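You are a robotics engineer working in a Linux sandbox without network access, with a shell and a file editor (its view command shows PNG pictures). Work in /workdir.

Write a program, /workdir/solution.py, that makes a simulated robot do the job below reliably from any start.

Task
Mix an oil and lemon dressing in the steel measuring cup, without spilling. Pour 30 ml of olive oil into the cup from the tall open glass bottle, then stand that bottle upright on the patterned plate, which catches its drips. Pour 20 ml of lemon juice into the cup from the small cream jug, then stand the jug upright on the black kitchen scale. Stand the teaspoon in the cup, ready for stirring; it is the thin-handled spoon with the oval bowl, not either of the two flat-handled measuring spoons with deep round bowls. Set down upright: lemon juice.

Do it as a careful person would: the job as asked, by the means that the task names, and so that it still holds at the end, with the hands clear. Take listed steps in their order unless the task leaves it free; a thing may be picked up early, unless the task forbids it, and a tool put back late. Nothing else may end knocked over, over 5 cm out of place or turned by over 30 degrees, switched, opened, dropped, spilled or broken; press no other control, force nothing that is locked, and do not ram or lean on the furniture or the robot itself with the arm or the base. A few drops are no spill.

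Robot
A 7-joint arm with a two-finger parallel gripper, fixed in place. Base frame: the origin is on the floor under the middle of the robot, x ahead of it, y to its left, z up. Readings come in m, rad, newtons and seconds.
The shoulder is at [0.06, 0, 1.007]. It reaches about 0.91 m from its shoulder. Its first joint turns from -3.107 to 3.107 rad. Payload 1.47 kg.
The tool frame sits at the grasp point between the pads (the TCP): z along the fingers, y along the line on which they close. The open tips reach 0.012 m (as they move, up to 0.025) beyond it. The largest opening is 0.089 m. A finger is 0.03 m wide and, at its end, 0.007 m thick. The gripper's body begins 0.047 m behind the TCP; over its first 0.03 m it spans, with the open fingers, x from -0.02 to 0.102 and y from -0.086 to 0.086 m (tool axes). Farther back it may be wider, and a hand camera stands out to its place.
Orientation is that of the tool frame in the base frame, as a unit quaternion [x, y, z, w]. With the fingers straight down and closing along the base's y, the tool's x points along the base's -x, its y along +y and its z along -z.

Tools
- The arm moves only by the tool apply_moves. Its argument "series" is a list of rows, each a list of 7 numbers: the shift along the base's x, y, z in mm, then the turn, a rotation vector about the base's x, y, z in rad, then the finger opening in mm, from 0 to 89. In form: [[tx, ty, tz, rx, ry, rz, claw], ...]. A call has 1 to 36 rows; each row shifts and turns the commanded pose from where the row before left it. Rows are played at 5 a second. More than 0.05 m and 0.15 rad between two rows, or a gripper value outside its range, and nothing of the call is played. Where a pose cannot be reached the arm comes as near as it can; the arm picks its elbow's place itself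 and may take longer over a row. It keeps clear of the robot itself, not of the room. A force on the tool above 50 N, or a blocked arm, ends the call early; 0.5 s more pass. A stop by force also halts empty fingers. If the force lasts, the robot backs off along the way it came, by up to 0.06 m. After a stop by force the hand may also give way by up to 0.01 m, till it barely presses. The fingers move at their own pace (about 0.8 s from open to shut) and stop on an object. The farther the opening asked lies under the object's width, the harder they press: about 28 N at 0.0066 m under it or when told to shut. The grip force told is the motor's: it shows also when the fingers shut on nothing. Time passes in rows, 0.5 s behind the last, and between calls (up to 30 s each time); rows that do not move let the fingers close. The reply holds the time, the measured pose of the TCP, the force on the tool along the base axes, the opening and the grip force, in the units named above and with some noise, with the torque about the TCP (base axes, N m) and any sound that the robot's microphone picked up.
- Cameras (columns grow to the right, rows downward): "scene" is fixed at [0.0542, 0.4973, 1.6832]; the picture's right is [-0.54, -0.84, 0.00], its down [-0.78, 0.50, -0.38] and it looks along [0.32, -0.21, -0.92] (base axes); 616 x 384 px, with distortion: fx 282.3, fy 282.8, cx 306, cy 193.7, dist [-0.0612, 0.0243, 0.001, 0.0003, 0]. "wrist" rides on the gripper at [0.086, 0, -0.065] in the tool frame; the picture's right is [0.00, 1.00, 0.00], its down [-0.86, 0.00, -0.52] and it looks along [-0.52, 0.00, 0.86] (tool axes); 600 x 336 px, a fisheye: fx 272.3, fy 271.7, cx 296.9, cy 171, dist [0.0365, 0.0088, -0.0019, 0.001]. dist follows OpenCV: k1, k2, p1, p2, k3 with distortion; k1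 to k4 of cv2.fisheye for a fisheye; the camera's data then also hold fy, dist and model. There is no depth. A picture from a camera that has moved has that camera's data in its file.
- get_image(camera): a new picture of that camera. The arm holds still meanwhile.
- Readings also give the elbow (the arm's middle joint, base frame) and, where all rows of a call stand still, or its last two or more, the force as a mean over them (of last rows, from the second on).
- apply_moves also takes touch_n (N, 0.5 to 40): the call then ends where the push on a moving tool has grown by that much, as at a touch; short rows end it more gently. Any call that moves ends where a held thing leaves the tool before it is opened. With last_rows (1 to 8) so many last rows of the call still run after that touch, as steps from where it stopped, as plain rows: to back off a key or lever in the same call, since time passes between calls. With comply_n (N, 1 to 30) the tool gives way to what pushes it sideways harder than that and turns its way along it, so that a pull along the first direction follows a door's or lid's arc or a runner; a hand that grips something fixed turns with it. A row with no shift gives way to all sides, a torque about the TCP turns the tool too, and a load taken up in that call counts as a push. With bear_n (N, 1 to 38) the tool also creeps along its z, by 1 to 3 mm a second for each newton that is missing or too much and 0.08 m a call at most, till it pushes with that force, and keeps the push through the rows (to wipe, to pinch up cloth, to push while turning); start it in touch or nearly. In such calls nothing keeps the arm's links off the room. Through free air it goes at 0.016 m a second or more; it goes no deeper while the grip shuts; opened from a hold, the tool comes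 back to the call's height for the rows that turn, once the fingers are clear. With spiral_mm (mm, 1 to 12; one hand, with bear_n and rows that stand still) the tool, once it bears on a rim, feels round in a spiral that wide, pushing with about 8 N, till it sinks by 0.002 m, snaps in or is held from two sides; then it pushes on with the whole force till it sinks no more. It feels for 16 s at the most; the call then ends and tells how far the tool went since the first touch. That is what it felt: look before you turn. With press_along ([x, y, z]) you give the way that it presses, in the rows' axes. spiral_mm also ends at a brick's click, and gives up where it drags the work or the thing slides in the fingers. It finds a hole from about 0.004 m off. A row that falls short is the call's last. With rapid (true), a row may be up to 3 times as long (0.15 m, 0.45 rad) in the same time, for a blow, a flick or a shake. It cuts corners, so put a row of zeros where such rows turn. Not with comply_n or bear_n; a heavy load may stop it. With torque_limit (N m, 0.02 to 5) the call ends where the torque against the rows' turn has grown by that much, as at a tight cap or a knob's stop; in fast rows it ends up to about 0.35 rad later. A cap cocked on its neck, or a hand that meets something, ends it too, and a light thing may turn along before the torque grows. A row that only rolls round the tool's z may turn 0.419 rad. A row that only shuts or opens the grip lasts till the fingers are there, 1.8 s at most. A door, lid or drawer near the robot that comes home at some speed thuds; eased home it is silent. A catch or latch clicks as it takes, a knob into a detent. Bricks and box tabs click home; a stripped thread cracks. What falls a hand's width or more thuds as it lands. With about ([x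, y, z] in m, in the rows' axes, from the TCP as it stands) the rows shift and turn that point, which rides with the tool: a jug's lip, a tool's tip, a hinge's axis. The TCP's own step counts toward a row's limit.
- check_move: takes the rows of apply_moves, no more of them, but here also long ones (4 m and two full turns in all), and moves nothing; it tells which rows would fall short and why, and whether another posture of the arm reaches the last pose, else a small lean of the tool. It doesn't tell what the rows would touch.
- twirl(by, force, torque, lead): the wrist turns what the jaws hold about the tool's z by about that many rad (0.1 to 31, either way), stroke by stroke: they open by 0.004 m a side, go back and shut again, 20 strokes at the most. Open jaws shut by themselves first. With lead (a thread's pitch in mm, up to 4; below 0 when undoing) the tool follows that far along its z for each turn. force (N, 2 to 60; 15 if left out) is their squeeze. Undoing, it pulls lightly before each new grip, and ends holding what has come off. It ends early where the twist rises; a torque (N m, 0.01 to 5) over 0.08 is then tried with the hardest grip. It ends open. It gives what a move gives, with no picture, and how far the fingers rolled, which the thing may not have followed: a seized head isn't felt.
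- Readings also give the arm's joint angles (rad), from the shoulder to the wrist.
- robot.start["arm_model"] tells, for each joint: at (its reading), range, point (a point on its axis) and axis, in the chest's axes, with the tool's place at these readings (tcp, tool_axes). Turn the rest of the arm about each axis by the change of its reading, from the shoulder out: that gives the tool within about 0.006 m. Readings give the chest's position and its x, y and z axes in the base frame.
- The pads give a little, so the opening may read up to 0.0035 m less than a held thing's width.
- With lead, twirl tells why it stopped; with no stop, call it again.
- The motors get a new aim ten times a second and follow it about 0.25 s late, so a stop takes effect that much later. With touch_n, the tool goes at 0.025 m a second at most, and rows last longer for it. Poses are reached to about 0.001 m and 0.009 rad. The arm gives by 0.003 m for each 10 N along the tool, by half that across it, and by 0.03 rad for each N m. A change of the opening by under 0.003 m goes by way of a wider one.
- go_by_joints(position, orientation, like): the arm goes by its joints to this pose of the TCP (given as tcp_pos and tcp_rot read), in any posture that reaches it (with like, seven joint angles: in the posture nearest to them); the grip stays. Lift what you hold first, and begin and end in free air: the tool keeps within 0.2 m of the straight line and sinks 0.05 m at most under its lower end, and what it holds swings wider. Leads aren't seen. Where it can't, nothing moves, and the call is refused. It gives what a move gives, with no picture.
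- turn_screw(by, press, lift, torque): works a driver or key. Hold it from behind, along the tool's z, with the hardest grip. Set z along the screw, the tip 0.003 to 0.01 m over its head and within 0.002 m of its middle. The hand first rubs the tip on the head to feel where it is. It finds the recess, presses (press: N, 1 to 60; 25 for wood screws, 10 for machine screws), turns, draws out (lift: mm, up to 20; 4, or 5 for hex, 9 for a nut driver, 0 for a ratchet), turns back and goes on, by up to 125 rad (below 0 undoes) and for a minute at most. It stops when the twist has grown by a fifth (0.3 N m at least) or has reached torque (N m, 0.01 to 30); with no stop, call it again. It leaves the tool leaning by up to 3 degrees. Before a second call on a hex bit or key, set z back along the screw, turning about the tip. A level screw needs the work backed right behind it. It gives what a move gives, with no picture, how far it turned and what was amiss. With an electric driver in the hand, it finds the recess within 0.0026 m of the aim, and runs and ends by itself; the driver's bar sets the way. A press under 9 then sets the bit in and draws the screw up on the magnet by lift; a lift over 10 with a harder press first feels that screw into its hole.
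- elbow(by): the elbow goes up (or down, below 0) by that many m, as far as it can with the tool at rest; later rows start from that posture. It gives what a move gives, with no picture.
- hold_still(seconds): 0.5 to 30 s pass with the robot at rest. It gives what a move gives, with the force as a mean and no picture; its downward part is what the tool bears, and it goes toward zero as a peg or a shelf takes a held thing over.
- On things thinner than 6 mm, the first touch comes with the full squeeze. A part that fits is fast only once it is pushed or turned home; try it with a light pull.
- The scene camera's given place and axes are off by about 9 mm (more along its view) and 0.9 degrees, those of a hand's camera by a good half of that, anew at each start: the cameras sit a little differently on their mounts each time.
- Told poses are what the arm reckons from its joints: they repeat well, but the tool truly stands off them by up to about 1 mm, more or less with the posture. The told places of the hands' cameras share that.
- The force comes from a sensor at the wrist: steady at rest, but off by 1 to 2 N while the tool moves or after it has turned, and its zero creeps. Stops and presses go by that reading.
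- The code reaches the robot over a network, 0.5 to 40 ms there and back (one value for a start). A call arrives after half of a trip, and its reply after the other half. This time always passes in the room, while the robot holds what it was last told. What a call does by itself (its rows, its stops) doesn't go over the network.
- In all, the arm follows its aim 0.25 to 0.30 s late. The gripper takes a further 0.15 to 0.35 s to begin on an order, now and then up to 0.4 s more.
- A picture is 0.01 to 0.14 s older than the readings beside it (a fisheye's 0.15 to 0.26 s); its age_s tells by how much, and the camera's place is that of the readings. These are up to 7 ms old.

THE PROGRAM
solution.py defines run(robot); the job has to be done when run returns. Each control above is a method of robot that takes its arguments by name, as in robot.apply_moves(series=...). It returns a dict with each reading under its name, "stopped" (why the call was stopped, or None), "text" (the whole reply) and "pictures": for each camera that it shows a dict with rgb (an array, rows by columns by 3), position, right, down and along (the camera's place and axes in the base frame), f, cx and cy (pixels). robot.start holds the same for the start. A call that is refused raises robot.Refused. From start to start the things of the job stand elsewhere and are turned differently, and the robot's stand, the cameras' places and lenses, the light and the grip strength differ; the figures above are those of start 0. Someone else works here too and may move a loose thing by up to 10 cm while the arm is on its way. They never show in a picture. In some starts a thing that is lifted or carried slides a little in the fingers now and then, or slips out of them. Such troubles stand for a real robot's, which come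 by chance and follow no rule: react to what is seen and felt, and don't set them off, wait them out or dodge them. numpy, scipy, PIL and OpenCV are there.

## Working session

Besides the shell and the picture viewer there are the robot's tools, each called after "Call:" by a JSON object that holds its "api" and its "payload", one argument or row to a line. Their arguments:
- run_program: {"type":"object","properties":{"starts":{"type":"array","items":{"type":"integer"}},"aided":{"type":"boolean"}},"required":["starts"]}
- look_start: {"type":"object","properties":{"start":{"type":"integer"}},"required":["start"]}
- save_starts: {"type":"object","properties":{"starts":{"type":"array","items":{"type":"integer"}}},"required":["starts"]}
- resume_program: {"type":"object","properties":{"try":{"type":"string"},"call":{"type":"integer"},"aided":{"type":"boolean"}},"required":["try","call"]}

Start 0 reads:
clock: 0.0
tcp_pos: [0.3782, 0.0216, 1.2139]
tcp_rot: [0.001, 1.0, 0.0, 0.001]
ft_force: [0.0, 0.0, 0.0]
wrist_torque: [0.0, 0.0, 0.0]
gripper_width: 0.0888
gripper_force: 0.0
joint angles: [1.393, -0.698, -0.693, 1.679, -0.468, 1.991, -2.515]
elbow: [0.0651, -0.1611, 1.257]
chest position: [-0.0001, 0.0, 1.007]
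chest axes: [[1.0, 0.0004, 0.0], [-0.0004, 1.0, 0.0], [0.0, 0.0, 1.0]]
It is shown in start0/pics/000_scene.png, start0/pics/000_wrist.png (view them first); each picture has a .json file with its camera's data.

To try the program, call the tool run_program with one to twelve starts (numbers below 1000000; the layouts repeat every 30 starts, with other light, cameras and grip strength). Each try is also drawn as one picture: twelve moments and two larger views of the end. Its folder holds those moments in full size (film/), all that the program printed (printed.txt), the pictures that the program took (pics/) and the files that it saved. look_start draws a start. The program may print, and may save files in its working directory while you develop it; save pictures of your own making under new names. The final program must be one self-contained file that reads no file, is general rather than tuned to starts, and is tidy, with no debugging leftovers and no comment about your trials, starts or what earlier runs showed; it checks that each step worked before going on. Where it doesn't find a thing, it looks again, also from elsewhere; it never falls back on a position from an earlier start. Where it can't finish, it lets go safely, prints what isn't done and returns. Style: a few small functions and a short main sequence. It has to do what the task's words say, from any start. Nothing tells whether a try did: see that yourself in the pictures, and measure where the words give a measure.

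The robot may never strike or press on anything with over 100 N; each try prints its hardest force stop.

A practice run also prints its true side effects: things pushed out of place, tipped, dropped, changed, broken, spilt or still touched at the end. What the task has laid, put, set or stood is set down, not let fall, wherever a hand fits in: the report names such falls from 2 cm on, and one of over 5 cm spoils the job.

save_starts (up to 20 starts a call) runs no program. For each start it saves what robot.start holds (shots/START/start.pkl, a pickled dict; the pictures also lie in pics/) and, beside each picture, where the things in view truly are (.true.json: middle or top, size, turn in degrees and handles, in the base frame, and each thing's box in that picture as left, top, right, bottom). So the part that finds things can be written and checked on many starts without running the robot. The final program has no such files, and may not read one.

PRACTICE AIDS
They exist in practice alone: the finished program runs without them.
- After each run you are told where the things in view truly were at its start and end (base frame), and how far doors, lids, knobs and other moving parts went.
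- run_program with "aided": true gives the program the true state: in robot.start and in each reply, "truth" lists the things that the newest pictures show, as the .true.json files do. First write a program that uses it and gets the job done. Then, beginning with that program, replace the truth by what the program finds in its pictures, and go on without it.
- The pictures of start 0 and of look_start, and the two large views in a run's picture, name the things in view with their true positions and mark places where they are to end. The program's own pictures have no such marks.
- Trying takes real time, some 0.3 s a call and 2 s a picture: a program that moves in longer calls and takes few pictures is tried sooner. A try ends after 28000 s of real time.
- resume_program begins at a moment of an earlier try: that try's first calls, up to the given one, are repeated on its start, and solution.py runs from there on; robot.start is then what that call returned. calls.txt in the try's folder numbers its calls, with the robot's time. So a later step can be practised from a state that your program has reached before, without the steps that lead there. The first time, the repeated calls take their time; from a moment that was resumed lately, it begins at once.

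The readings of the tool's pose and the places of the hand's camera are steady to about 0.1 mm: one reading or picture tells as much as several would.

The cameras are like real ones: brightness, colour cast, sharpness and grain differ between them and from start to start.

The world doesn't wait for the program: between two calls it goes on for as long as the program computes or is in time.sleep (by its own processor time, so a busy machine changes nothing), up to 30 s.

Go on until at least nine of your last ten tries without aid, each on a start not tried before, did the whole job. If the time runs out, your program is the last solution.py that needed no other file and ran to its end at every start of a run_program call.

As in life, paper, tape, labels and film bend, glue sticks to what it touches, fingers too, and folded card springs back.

```bash
cd /workdir; ls -laR . | head -50; cat start0/pics/*.json; nproc; free -g; python3 -c "import cv2, scipy, numpy; print(cv2.__version__, scipy.__version__, numpy.__version__)"; pip list 2>/dev/null
```

```text
.:
total 16
drwxr-xr-x  4 agent agent 4096 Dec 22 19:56 .
drwxr-xr-x 22 root  root  4096 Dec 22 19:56 ..
drwxr-xr-x  2 agent agent 4096 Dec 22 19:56 pics
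drwxr-xr-x  3 agent agent 4096 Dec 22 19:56 start0

./pics:
total 8
drwxr-xr-x 2 agent agent 4096 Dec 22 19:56 .
drwxr-xr-x 4 agent agent 4096 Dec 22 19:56 ..

./start0:
total 12
drwxr-xr-x 3 agent agent 4096 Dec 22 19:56 .
drwxr-xr-x 4 agent agent 4096 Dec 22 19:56 ..
drwxr-xr-x 2 agent agent 4096 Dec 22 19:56 pics

./start0/pics:
total 636
drwxr-xr-x 2 agent agent   4096 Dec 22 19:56 .
drwxr-xr-x 3 agent agent   4096 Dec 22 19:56 ..
-rw-r--r-- 1 agent agent    276 Jan  1  1970 000_scene.json
-rw-r--r-- 1 agent agent 326794 Jan  1  1970 000_scene.png
-rw-r--r-- 1 agent agent    271 Jan  1  1970 000_wrist.json
-rw-r--r-- 1 agent agent 303836 Jan  1  1970 000_wrist.png
{"position": [0.0542, 0.4973, 1.6832], "right": [-0.5418, -0.8405, 0.0], "down": [-0.7758, 0.5002, -0.3846], "along": [0.3233, -0.2084, -0.9231], "f": 282.3, "cx": 306.0, "cy": 193.7, "fy": 282.8, "dist": [-0.0612, 0.0243, 0.001, 0.0003, 0], "model": "radial", "age_s": 0.069}{"position": [0.2914, 0.0219, 1.278], "right": [0.0019, 1.0, -0.0001], "down": [0.8553, -0.0015, 0.5181], "along": [0.5181, -0.0011, -0.8553], "f": 272.3, "cx": 296.9, "cy": 171.0, "fy": 271.7, "dist": [0.0365, 0.0088, -0.0019, 0.001], "model": "fisheye", "age_s": 0.209}2
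               total        used        free      shared  buff/cache   available
Mem:               3           0           3           0           0           3
Swap:              0           0           0
4.12.0 1.16.1 2.3.5
```

View /workdir/start0/pics/000_scene.png

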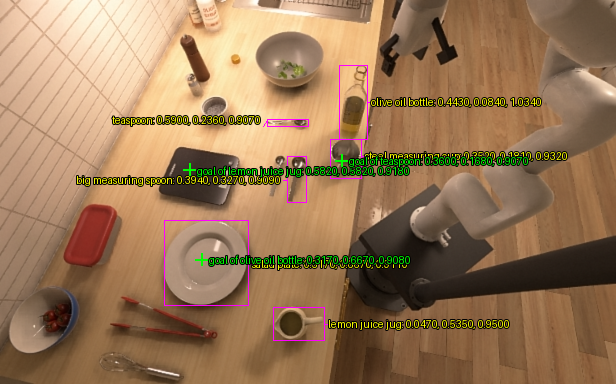

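View /workdir/start0/pics/000_wrist.png

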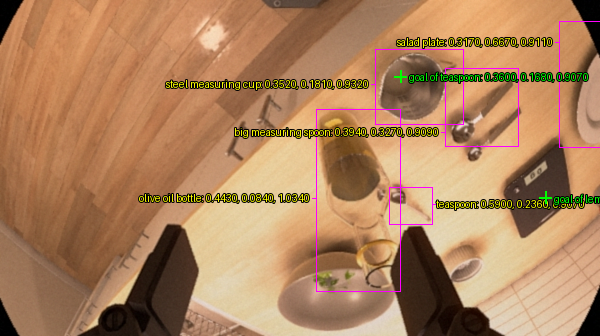

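Call:
{"api": "save_starts", "payload": {
  "starts": [0,1,2,3,4,5,6,7,8,9,10,11,12,13,14,15,16,17,18,19]
}}

```text
shots/0: start.pkl, pics/000_scene.true.json, pics/000_wrist.true.json
shots/1: start.pkl, pics/000_scene.true.json, pics/000_wrist.true.json
shots/2: start.pkl, pics/000_scene.true.json, pics/000_wrist.true.json
shots/3: start.pkl, pics/000_scene.true.json, pics/000_wrist.true.json
shots/4: start.pkl, pics/000_scene.true.json, pics/000_wrist.true.json
shots/5: start.pkl, pics/000_scene.true.json, pics/000_wrist.true.json
shots/6: start.pkl, pics/000_scene.true.json, pics/000_wrist.true.json
shots/7: start.pkl, pics/000_scene.true.json, pics/000_wrist.true.json
shots/8: start.pkl, pics/000_scene.true.json, pics/000_wrist.true.json
shots/9: start.pkl, pics/000_scene.true.json, pics/000_wrist.true.json
shots/10: start.pkl, pics/000_scene.true.json, pics/000_wrist.true.json
shots/11: start.pkl, pics/000_scene.true.json, pics/000_wrist.true.json
shots/12: start.pkl, pics/000_scene.true.json, pics/000_wrist.true.json
shots/13: start.pkl, pics/000_scene.true.json, pics/000_wrist.true.json
shots/14: start.pkl, pics/000_scene.true.json, pics/000_wrist.true.json
shots/15: start.pkl, pics/000_scene.true.json, pics/000_wrist.true.json
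shots/16: start.pkl, pics/000_scene.true.json, pics/000_wrist.true.json
shots/17: start.pkl, pics/000_scene.true.json, pics/000_wrist.true.json
shots/18: start.pkl, pics/000_scene.true.json, pics/000_wrist.true.json
shots/19: start.pkl, pics/000_scene.true.json, pics/000_wrist.true.json
```

Call:
{"api": "save_starts", "payload": {
  "starts": [20,21,22,23,24,25,26,27,28,29,30,31,32,33,34,35,36,37,38,39]
}}

```text
shots/20: start.pkl, pics/000_scene.true.json, pics/000_wrist.true.json
shots/21: start.pkl, pics/000_scene.true.json, pics/000_wrist.true.json
shots/22: start.pkl, pics/000_scene.true.json, pics/000_wrist.true.json
shots/23: start.pkl, pics/000_scene.true.json, pics/000_wrist.true.json
shots/24: start.pkl, pics/000_scene.true.json, pics/000_wrist.true.json
shots/25: start.pkl, pics/000_scene.true.json, pics/000_wrist.true.json
shots/26: start.pkl, pics/000_scene.true.json, pics/000_wrist.true.json
shots/27: start.pkl, pics/000_scene.true.json, pics/000_wrist.true.json
start 28: the simulator could not run this start; take another
shots/29: start.pkl, pics/000_scene.true.json, pics/000_wrist.true.json
shots/30: start.pkl, pics/000_scene.true.json, pics/000_wrist.true.json
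shots/31: start.pkl, pics/000_scene.true.json, pics/000_wrist.true.json
shots/32: start.pkl, pics/000_scene.true.json, pics/000_wrist.true.json
shots/33: start.pkl, pics/000_scene.true.json, pics/000_wrist.true.json
shots/34: start.pkl, pics/000_scene.true.json, pics/000_wrist.true.json
shots/35: start.pkl, pics/000_scene.true.json, pics/000_wrist.true.json
shots/36: start.pkl, pics/000_scene.true.json, pics/000_wrist.true.json
shots/37: start.pkl, pics/000_scene.true.json, pics/000_wrist.true.json
shots/38: start.pkl, pics/000_scene.true.json, pics/000_wrist.true.json
shots/39: start.pkl, pics/000_scene.true.json, pics/000_wrist.true.json
```

```bash
cd /workdir; cat > t1.py <<'E'
import cv2, os
from mont import mont
S=[s for s in range(40) if os.path.exists(f'shots/{s}')]
for g in range(5):
    ims=[]
    for s in S[g*6:g*6+6]:
        i=cv2.imread(f'shots/{s}/pics/000_scene.png')
        cv2.putText(i,str(s),(5,25),0,0.8,(0,255,0),2); ims.append(i)
    mont(ims,3,f'v/scenes{g}.png')
import json,pickle
for s in S:
    d=pickle.load(open(f'shots/{s}/start.pkl','rb'))
    t=json.load(open(f'shots/{s}/pics/000_scene.true.json'))
    p=d['pictures']['scene']
    print(s,'tcp',d['tcp_pos'],'sh',d['chest position'],'cam',p['position'],p['along'],p['f'],p['rgb'].shape)
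    if s<30:
      for x in t['things']:
        print('    ',x['name'],x.get('centre',x.get('top')),x['size'],x['yaw'])
E
python3 t1.py > v/t1.txt; grep tcp v/t1.txt; grep -v tcp v/t1.txt | sort -s -k1,2 | cut -c5- | head -220
```

```text
0 tcp [0.3782, 0.0216, 1.2139] sh [-0.0001, 0.0, 1.007] cam [0.0542 0.4973 1.6832] [ 0.3233 -0.2084 -0.9231] 282.3 (384, 616, 3)
1 tcp [0.2676, -0.1753, 1.2943] sh [-0.0001, -0.0001, 1.0069] cam [0.2201 0.4922 1.6849] [ 0.0074 -0.61   -0.7923] 264.1 (384, 616, 3)
2 tcp [0.2325, 0.2202, 1.304] sh [-0.0, 0.0, 1.007] cam [0.4058 0.4943 1.6851] [ 0.4475 -0.4498 -0.773 ] 244.4 (384, 616, 3)
3 tcp [0.3131, 0.2352, 1.2883] sh [0.0001, 0.0001, 1.0071] cam [ 0.393  -0.4927  1.5271] [-0.5428  0.5693 -0.6175] 287.7 (384, 616, 3)
4 tcp [0.1105, 0.3008, 1.2782] sh [0.0001, -0.0001, 1.007] cam [0.0558 0.6461 1.6843] [ 0.4505 -0.3067 -0.8385] 335.4 (384, 616, 3)
5 tcp [0.2986, 0.2533, 1.2867] sh [0.0001, 0.0001, 1.007] cam [0.0483 0.6456 1.6831] [-0.129  -0.3446 -0.9298] 243.2 (384, 616, 3)
6 tcp [0.384, -0.0763, 1.2025] sh [0.0001, -0.0001, 1.0071] cam [0.4046 0.4929 1.5255] [ 0.361  -0.5552 -0.7493] 305.9 (384, 616, 3)
7 tcp [0.3282, -0.2141, 1.2421] sh [-0.0, -0.0002, 1.0071] cam [ 0.0513 -0.6444  1.6836] [ 0.1058  0.4424 -0.8906] 306.8 (384, 616, 3)
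8 tcp [0.25, 0.302, 1.2223] sh [0.0, -0.0001, 1.007] cam [0.0559 0.647  1.524 ] [ 0.4595 -0.2338 -0.8568] 276.4 (384, 616, 3)
9 tcp [0.3917, -0.0172, 1.2013] sh [0.0001, 0.0001, 1.0071] cam [0.223  0.4977 1.6828] [ 0.236  -0.1806 -0.9548] 277.2 (384, 616, 3)
10 tcp [0.4034, -0.1355, 1.2464] sh [0.0002, 0.0, 1.0071] cam [0.2239 0.6432 1.6849] [ 0.3048 -0.5314 -0.7904] 279.7 (384, 616, 3)
11 tcp [0.2077, 0.2436, 1.3013] sh [-0.0, -0.0001, 1.007] cam [0.0532 0.646  1.6833] [ 0.2492 -0.3113 -0.9171] 278.4 (384, 616, 3)
12 tcp [0.3615, 0.0904, 1.1995] sh [-0.0001, -0.0, 1.007] cam [ 0.405  -0.4923  1.5261] [ 0.3905  0.5977 -0.7002] 250.8 (384, 616, 3)
13 tcp [0.3011, 0.2223, 1.2997] sh [-0.0, -0.0001, 1.0069] cam [0.3994 0.4925 1.5247] [-0.0445 -0.5875 -0.808 ] 287.9 (384, 616, 3)
14 tcp [0.3569, 0.0679, 1.2709] sh [-0.0, -0.0, 1.0071] cam [0.0564 0.4961 1.5247] [ 0.5065 -0.309  -0.8049] 236.5 (384, 616, 3)
15 tcp [0.3752, -0.1134, 1.2055] sh [0.0001, 0.0001, 1.0071] cam [ 0.0565 -0.6402  1.53  ] [ 0.5115  0.764  -0.3933] 268.7 (384, 616, 3)
16 tcp [0.2927, -0.1292, 1.3028] sh [-0.0001, -0.0, 1.007] cam [0.0526 0.6397 1.5279] [ 0.2042 -0.8065 -0.5549] 288.9 (384, 616, 3)
17 tcp [-0.0527, -0.3165, 1.25] sh [-0.0001, -0.0, 1.007] cam [ 0.0491 -0.6456  1.6831] [-0.0739  0.3461 -0.9353] 248.8 (384, 616, 3)
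18 tcp [0.3881, 0.2524, 1.229] sh [0.0001, -0.0002, 1.007] cam [ 0.4049 -0.6425  1.6858] [ 0.3861  0.5824 -0.7153] 322.1 (384, 616, 3)
19 tcp [0.3114, 0.0746, 1.2971] sh [-0.0001, -0.0001, 1.0068] cam [ 0.3948 -0.6426  1.686 ] [-0.4123  0.578  -0.7043] 240.1 (384, 616, 3)
20 tcp [0.2774, 0.161, 1.2931] sh [0.0, 0.0001, 1.007] cam [0.0567 0.4962 1.5248] [ 0.5222 -0.302  -0.7976] 248.5 (384, 616, 3)
21 tcp [0.3035, 0.2477, 1.2483] sh [-0.0, 0.0001, 1.0069] cam [ 0.3985 -0.6411  1.686 ] [-0.1213  0.7026 -0.7012] 330.1 (384, 616, 3)
22 tcp [0.314, 0.2703, 1.2262] sh [-0.0002, -0.0002, 1.0069] cam [0.0511 0.6424 1.5248] [ 0.0914 -0.5993 -0.7953] 269.5 (384, 616, 3)
 big measuring spoon [0.394, 0.327, 0.909] [0.15, 0.043, 0.018] -45.0
 big measuring spoon [0.438, -0.048, 0.909] [0.15, 0.043, 0.018] -90.0
 big measuring spoon [0.394, 0.405, 0.909] [0.15, 0.043, 0.018] -45.0
 big measuring spoon [0.41, 0.389, 0.909] [0.15, 0.043, 0.018] -45.0
 big measuring spoon [0.565, -0.024, 0.909] [0.15, 0.043, 0.018] -90.0
 big measuring spoon [0.327, -0.472, 0.909] [0.15, 0.043, 0.018] -135.0
 big measuring spoon [0.403, 0.396, 0.909] [0.15, 0.043, 0.018] -45.0
 big measuring spoon [0.565, -0.196, 0.909] [0.15, 0.043, 0.018] -90.0
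 big measuring spoon [0.565, -0.122, 0.909] [0.15, 0.043, 0.018] -90.0
 big measuring spoon [0.384, 0.317, 0.909] [0.15, 0.043, 0.018] -45.0
 big measuring spoon [0.565, -0.027, 0.909] [0.15, 0.043, 0.018] -90.0
 big measuring spoon [0.383, 0.316, 0.909] [0.15, 0.043, 0.018] -45.0
 kitchen scale pan [0.582, 0.582, 0.918] [0.146, 0.14] -45.0
 kitchen scale pan [0.751, 0.0, 0.918] [0.146, 0.14] -90.0
 kitchen scale pan [0.826, 0.1, 0.918] [0.146, 0.14] -90.0
 kitchen scale pan [0.582, 0.66, 0.918] [0.146, 0.14] -45.0
 kitchen scale pan [0.575, 0.576, 0.918] [0.146, 0.14] -45.0
 kitchen scale pan [0.597, 0.644, 0.918] [0.146, 0.14] -45.0
 kitchen scale pan [0.878, 0.024, 0.918] [0.146, 0.14] -90.0
 kitchen scale pan [0.582, -0.66, 0.918] [0.146, 0.14] -135.0
 kitchen scale pan [0.591, 0.651, 0.918] [0.146, 0.14] -45.0
 kitchen scale pan [0.578, 0.663, 0.918] [0.146, 0.14] -45.0
 kitchen scale pan [0.878, -0.148, 0.918] [0.146, 0.14] -90.0
 kitchen scale pan [0.586, 0.586, 0.918] [0.146, 0.14] -45.0
 kitchen scale pan [0.878, -0.074, 0.918] [0.146, 0.14] -90.0
 kitchen scale pan [0.878, 0.009, 0.918] [0.146, 0.14] -90.0
 kitchen scale pan [0.572, 0.572, 0.918] [0.146, 0.14] -45.0
 kitchen scale pan [0.878, 0.021, 0.918] [0.146, 0.14] -90.0
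 kitchen scale pan [0.878, -0.185, 0.918] [0.146, 0.14] -90.0
 kitchen scale pan [0.559, -0.612, 0.918] [0.146, 0.14] -135.0
 kitchen scale pan [0.937, 0.05, 0.918] [0.146, 0.14] -90.0
 kitchen scale pan [0.945, 0.0, 0.918] [0.146, 0.14] -90.0
 kitchen scale pan [0.543, 0.698, 0.918] [0.146, 0.14] -45.0
 kitchen scale pan [0.882, -0.05, 0.918] [0.146, 0.14] -90.0
 kitchen scale pan [0.571, 0.571, 0.918] [0.146, 0.14] -45.0
 lemon juice jug [0.047, 0.535, 0.95] [0.115, 0.075, 0.1] -116.0
 lemon juice jug [0.306, 0.062, 0.95] [0.115, 0.075, 0.1] 167.0
 lemon juice jug [0.339, 0.281, 0.95] [0.115, 0.075, 0.1] 76.0
 lemon juice jug [0.015, 0.591, 0.95] [0.115, 0.075, 0.1] -92.0
 lemon juice jug [0.168, 0.389, 0.95] [0.115, 0.075, 0.1] -46.0
 lemon juice jug [0.065, 0.379, 0.95] [0.115, 0.075, 0.1] -45.0
 lemon juice jug [0.438, 0.151, 0.95] [0.115, 0.075, 0.1] -147.0
 lemon juice jug [0.418, -0.137, 0.95] [0.115, 0.075, 0.1] -150.0
 lemon juice jug [0.017, 0.473, 0.95] [0.115, 0.075, 0.1] -158.0
 lemon juice jug [0.07, 0.425, 0.95] [0.115, 0.075, 0.1] -6.0
 lemon juice jug [0.455, 0.013, 0.95] [0.115, 0.075, 0.1] 93.0
 lemon juice jug [0.003, 0.574, 0.95] [0.115, 0.075, 0.1] 149.0
 lemon juice jug [0.399, 0.094, 0.95] [0.115, 0.075, 0.1] -148.0
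 lemon juice jug [0.434, 0.395, 0.95] [0.115, 0.075, 0.1] 72.0
 lemon juice jug [0.096, 0.408, 0.95] [0.115, 0.075, 0.1] -112.0
 lemon juice jug [0.338, 0.3, 0.95] [0.115, 0.075, 0.1] 39.0
 lemon juice jug [0.403, -0.083, 0.95] [0.115, 0.075, 0.1] 81.0
 lemon juice jug [0.421, -0.149, 0.95] [0.115, 0.075, 0.1] -61.0
 lemon juice jug [0.325, 0.392, 0.95] [0.115, 0.075, 0.1] 108.0
 lemon juice jug [0.484, 0.194, 0.95] [0.115, 0.075, 0.1] 96.0
 lemon juice jug [0.183, 0.461, 0.95] [0.115, 0.075, 0.1] -26.0
 lemon juice jug [0.447, 0.249, 0.95] [0.115, 0.075, 0.1] -37.0
 lemon juice jug [0.02, 0.504, 0.95] [0.115, 0.075, 0.1] 149.0
 olive oil bottle [0.443, 0.084, 1.034] [0.064, 0.064, 0.268] 69.0
 olive oil bottle [0.326, -0.327, 1.034] [0.064, 0.064, 0.268] -133.0
 olive oil bottle [0.319, -0.366, 1.034] [0.064, 0.064, 0.268] 166.0
 olive oil bottle [0.304, 0.106, 1.034] [0.064, 0.064, 0.268] -38.0
 olive oil bottle [0.506, 0.137, 1.034] [0.064, 0.064, 0.268] 134.0
 olive oil bottle [0.496, 0.112, 1.034] [0.064, 0.064, 0.268] -66.0
 olive oil bottle [0.438, -0.352, 1.034] [0.064, 0.064, 0.268] 37.0
 olive oil bottle [0.037, -0.602, 1.034] [0.064, 0.064, 0.268] -39.0
 olive oil bottle [0.612, 0.077, 1.034] [0.064, 0.064, 0.268] 114.0
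 olive oil bottle [0.525, -0.014, 1.034] [0.064, 0.064, 0.268] -168.0
 olive oil bottle [0.382, -0.589, 1.034] [0.064, 0.064, 0.268] 59.0
 olive oil bottle [0.504, 0.025, 1.034] [0.064, 0.064, 0.268] -71.0
 olive oil bottle [0.345, -0.265, 1.034] [0.064, 0.064, 0.268] -162.0
 olive oil bottle [0.303, -0.439, 1.034] [0.064, 0.064, 0.268] 31.0
 olive oil bottle [0.412, 0.036, 1.034] [0.064, 0.064, 0.268] 121.0
 olive oil bottle [0.35, -0.22, 1.034] [0.064, 0.064, 0.268] -174.0
 olive oil bottle [0.353, -0.616, 1.034] [0.064, 0.064, 0.268] 123.0
 olive oil bottle [0.053, -0.54, 1.034] [0.064, 0.064, 0.268] -88.0
 olive oil bottle [0.435, -0.147, 1.034] [0.064, 0.064, 0.268] 26.0
 olive oil bottle [0.458, -0.298, 1.034] [0.064, 0.064, 0.268] -63.0
 olive oil bottle [0.527, 0.073, 1.034] [0.064, 0.064, 0.268] 67.0
 olive oil bottle [0.402, -0.214, 1.034] [0.064, 0.064, 0.268] 112.0
 olive oil bottle [0.53, 0.127, 1.034] [0.064, 0.064, 0.268] 104.0
 salad plate [0.317, 0.667, 0.911] [0.23, 0.226, 0.021] 120.0
 salad plate [0.549, 0.263, 0.911] [0.23, 0.226, 0.021] 4.0
 salad plate [0.665, 0.361, 0.911] [0.23, 0.226, 0.021] -100.0
 salad plate [0.265, 0.654, 0.911] [0.23, 0.226, 0.021] -45.0
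 salad plate [0.327, 0.65, 0.911] [0.23, 0.226, 0.021] -132.0
 salad plate [0.277, 0.566, 0.911] [0.23, 0.226, 0.021] -45.0
 salad plate [0.733, 0.312, 0.911] [0.23, 0.226, 0.021] -3.0
 salad plate [0.576, -0.343, 0.911] [0.23, 0.226, 0.021] -135.0
 salad plate [0.286, 0.681, 0.911] [0.23, 0.226, 0.021] -44.0
 salad plate [0.234, 0.62, 0.911] [0.23, 0.226, 0.021] -52.0
 salad plate [0.653, 0.147, 0.911] [0.23, 0.226, 0.021] 7.0
 salad plate [0.28, 0.635, 0.911] [0.23, 0.226, 0.021] -145.0
 salad plate [0.728, 0.196, 0.911] [0.23, 0.226, 0.021] 143.0
 salad plate [0.736, 0.296, 0.911] [0.23, 0.226, 0.021] 76.0
 salad plate [0.274, 0.61, 0.911] [0.23, 0.226, 0.021] -123.0
 salad plate [0.705, 0.372, 0.911] [0.23, 0.226, 0.021] -87.0
 salad plate [0.69, 0.094, 0.911] [0.23, 0.226, 0.021] -119.0
 salad plate [0.56, -0.294, 0.911] [0.23, 0.226, 0.021] -139.0
 salad plate [0.632, 0.261, 0.911] [0.23, 0.226, 0.021] -99.0
 salad plate [0.728, 0.258, 0.911] [0.23, 0.226, 0.021] -170.0
 salad plate [0.245, 0.845, 0.911] [0.23, 0.226, 0.021] 141.0
 salad plate [0.654, 0.17, 0.911] [0.23, 0.226, 0.021] -90.0
 salad plate [0.252, 0.592, 0.911] [0.23, 0.226, 0.021] 140.0
 small measuring spoon [0.452, 0.432, 0.906] [0.138, 0.03, 0.013] -45.0
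 small measuring spoon [0.625, -0.023, 0.906] [0.138, 0.03, 0.013] -90.0
 small measuring spoon [0.445, 0.438, 0.906] [0.138, 0.03, 0.013] -45.0
 small measuring spoon [0.625, -0.195, 0.906] [0.138, 0.03, 0.013] -90.0
 small measuring spoon [0.625, -0.026, 0.906] [0.138, 0.03, 0.013] -90.0
 small measuring spoon [0.425, 0.358, 0.906] [0.138, 0.03, 0.013] -45.0
 steel measuring cup [0.352, 0.181, 0.932] [0.117, 0.084, 0.065] -59.0
 steel measuring cup [0.327, -0.178, 0.932] [0.117, 0.084, 0.065] 1.0
 steel measuring cup [0.376, -0.084, 0.932] [0.117, 0.084, 0.065] -4.0
 steel measuring cup [0.194, 0.309, 0.932] [0.117, 0.084, 0.065] 33.0
 steel measuring cup [0.348, 0.193, 0.932] [0.117, 0.084, 0.065] -44.0
 steel measuring cup [0.296, 0.294, 0.932] [0.117, 0.084, 0.065] -93.0
 steel measuring cup [0.427, -0.138, 0.932] [0.117, 0.084, 0.065] -58.0
 steel measuring cup [0.114, -0.371, 0.932] [0.117, 0.084, 0.065] -41.0
 steel measuring cup [0.286, 0.211, 0.932] [0.117, 0.084, 0.065] -145.0
 steel measuring cup [0.361, 0.13, 0.932] [0.117, 0.084, 0.065] -101.0
 steel measuring cup [0.323, -0.278, 0.932] [0.117, 0.084, 0.065] -155.0
 steel measuring cup [0.353, 0.134, 0.932] [0.117, 0.084, 0.065] -94.0
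 steel measuring cup [0.458, -0.142, 0.932] [0.117, 0.084, 0.065] 82.0
 steel measuring cup [0.401, -0.241, 0.932] [0.117, 0.084, 0.065] 34.0
 steel measuring cup [0.22, 0.263, 0.932] [0.117, 0.084, 0.065] 93.0
 steel measuring cup [0.488, -0.215, 0.932] [0.117, 0.084, 0.065] -91.0
 steel measuring cup [0.32, -0.329, 0.932] [0.117, 0.084, 0.065] 26.0
 steel measuring cup [0.124, -0.305, 0.932] [0.117, 0.084, 0.065] -174.0
 steel measuring cup [0.36, 0.11, 0.932] [0.117, 0.084, 0.065] -85.0
 steel measuring cup [0.352, 0.122, 0.932] [0.117, 0.084, 0.065] -34.0
 steel measuring cup [0.304, 0.198, 0.932] [0.117, 0.084, 0.065] 119.0
 steel measuring cup [0.397, -0.071, 0.932] [0.117, 0.084, 0.065] -119.0
 steel measuring cup [0.297, 0.254, 0.932] [0.117, 0.084, 0.065] -138.0
 teaspoon [0.204, -0.647, 0.907] [0.14, 0.029, 0.014] -169.0
 teaspoon [0.233, -0.608, 0.907] [0.14, 0.029, 0.014] -63.0
 teaspoon [0.473, 0.352, 0.907] [0.14, 0.029, 0.014] 87.0
 teaspoon [0.513, -0.063, 0.907] [0.14, 0.029, 0.014] -59.0
 teaspoon [0.519, 0.228, 0.907] [0.14, 0.029, 0.014] 127.0
 teaspoon [0.525, 0.26, 0.907] [0.14, 0.029, 0.014] -19.0
 teaspoon [0.557, -0.203, 0.907] [0.14, 0.029, 0.014] 17.0
 teaspoon [0.562, 0.202, 0.907] [0.14, 0.029, 0.014] 41.0
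 teaspoon [0.57, -0.45, 0.907] [0.14, 0.029, 0.014] 88.0
 teaspoon [0.572, -0.125, 0.907] [0.14, 0.029, 0.014] 167.0
 teaspoon [0.585, 0.373, 0.907] [0.14, 0.029, 0.014] -127.0
 teaspoon [0.59, 0.236, 0.907] [0.14, 0.029, 0.014] -127.0
 teaspoon [0.6, 0.265, 0.907] [0.14, 0.029, 0.014] 5.0
 teaspoon [0.615, -0.222, 0.907] [0.14, 0.029, 0.014] -150.0
 teaspoon [0.626, 0.338, 0.907] [0.14, 0.029, 0.014] -92.0
 teaspoon [0.626, -0.357, 0.907] [0.14, 0.029, 0.014] -145.0
 teaspoon [0.628, 0.448, 0.907] [0.14, 0.029, 0.014] -139.0
 teaspoon [0.649, 0.268, 0.907] [0.14, 0.029, 0.014] 74.0
 teaspoon [0.656, -0.214, 0.907] [0.14, 0.029, 0.014] -97.0
 teaspoon [0.671, -0.313, 0.907] [0.14, 0.029, 0.014] -34.0
 teaspoon [0.696, -0.425, 0.907] [0.14, 0.029, 0.014] 11.0
 teaspoon [0.698, -0.15, 0.907] [0.14, 0.029, 0.014] -87.0
 teaspoon [0.748, -0.25, 0.907] [0.14, 0.029, 0.014] 2.0Traceback (most recent call last):
  File "/workdir/t1.py", line 18, in <module>
    print('    ',x['name'],x.get('centre',x.get('top')),x['size'],x['yaw'])
                                                        ~^^^^^^^^
KeyError: 'size'
```

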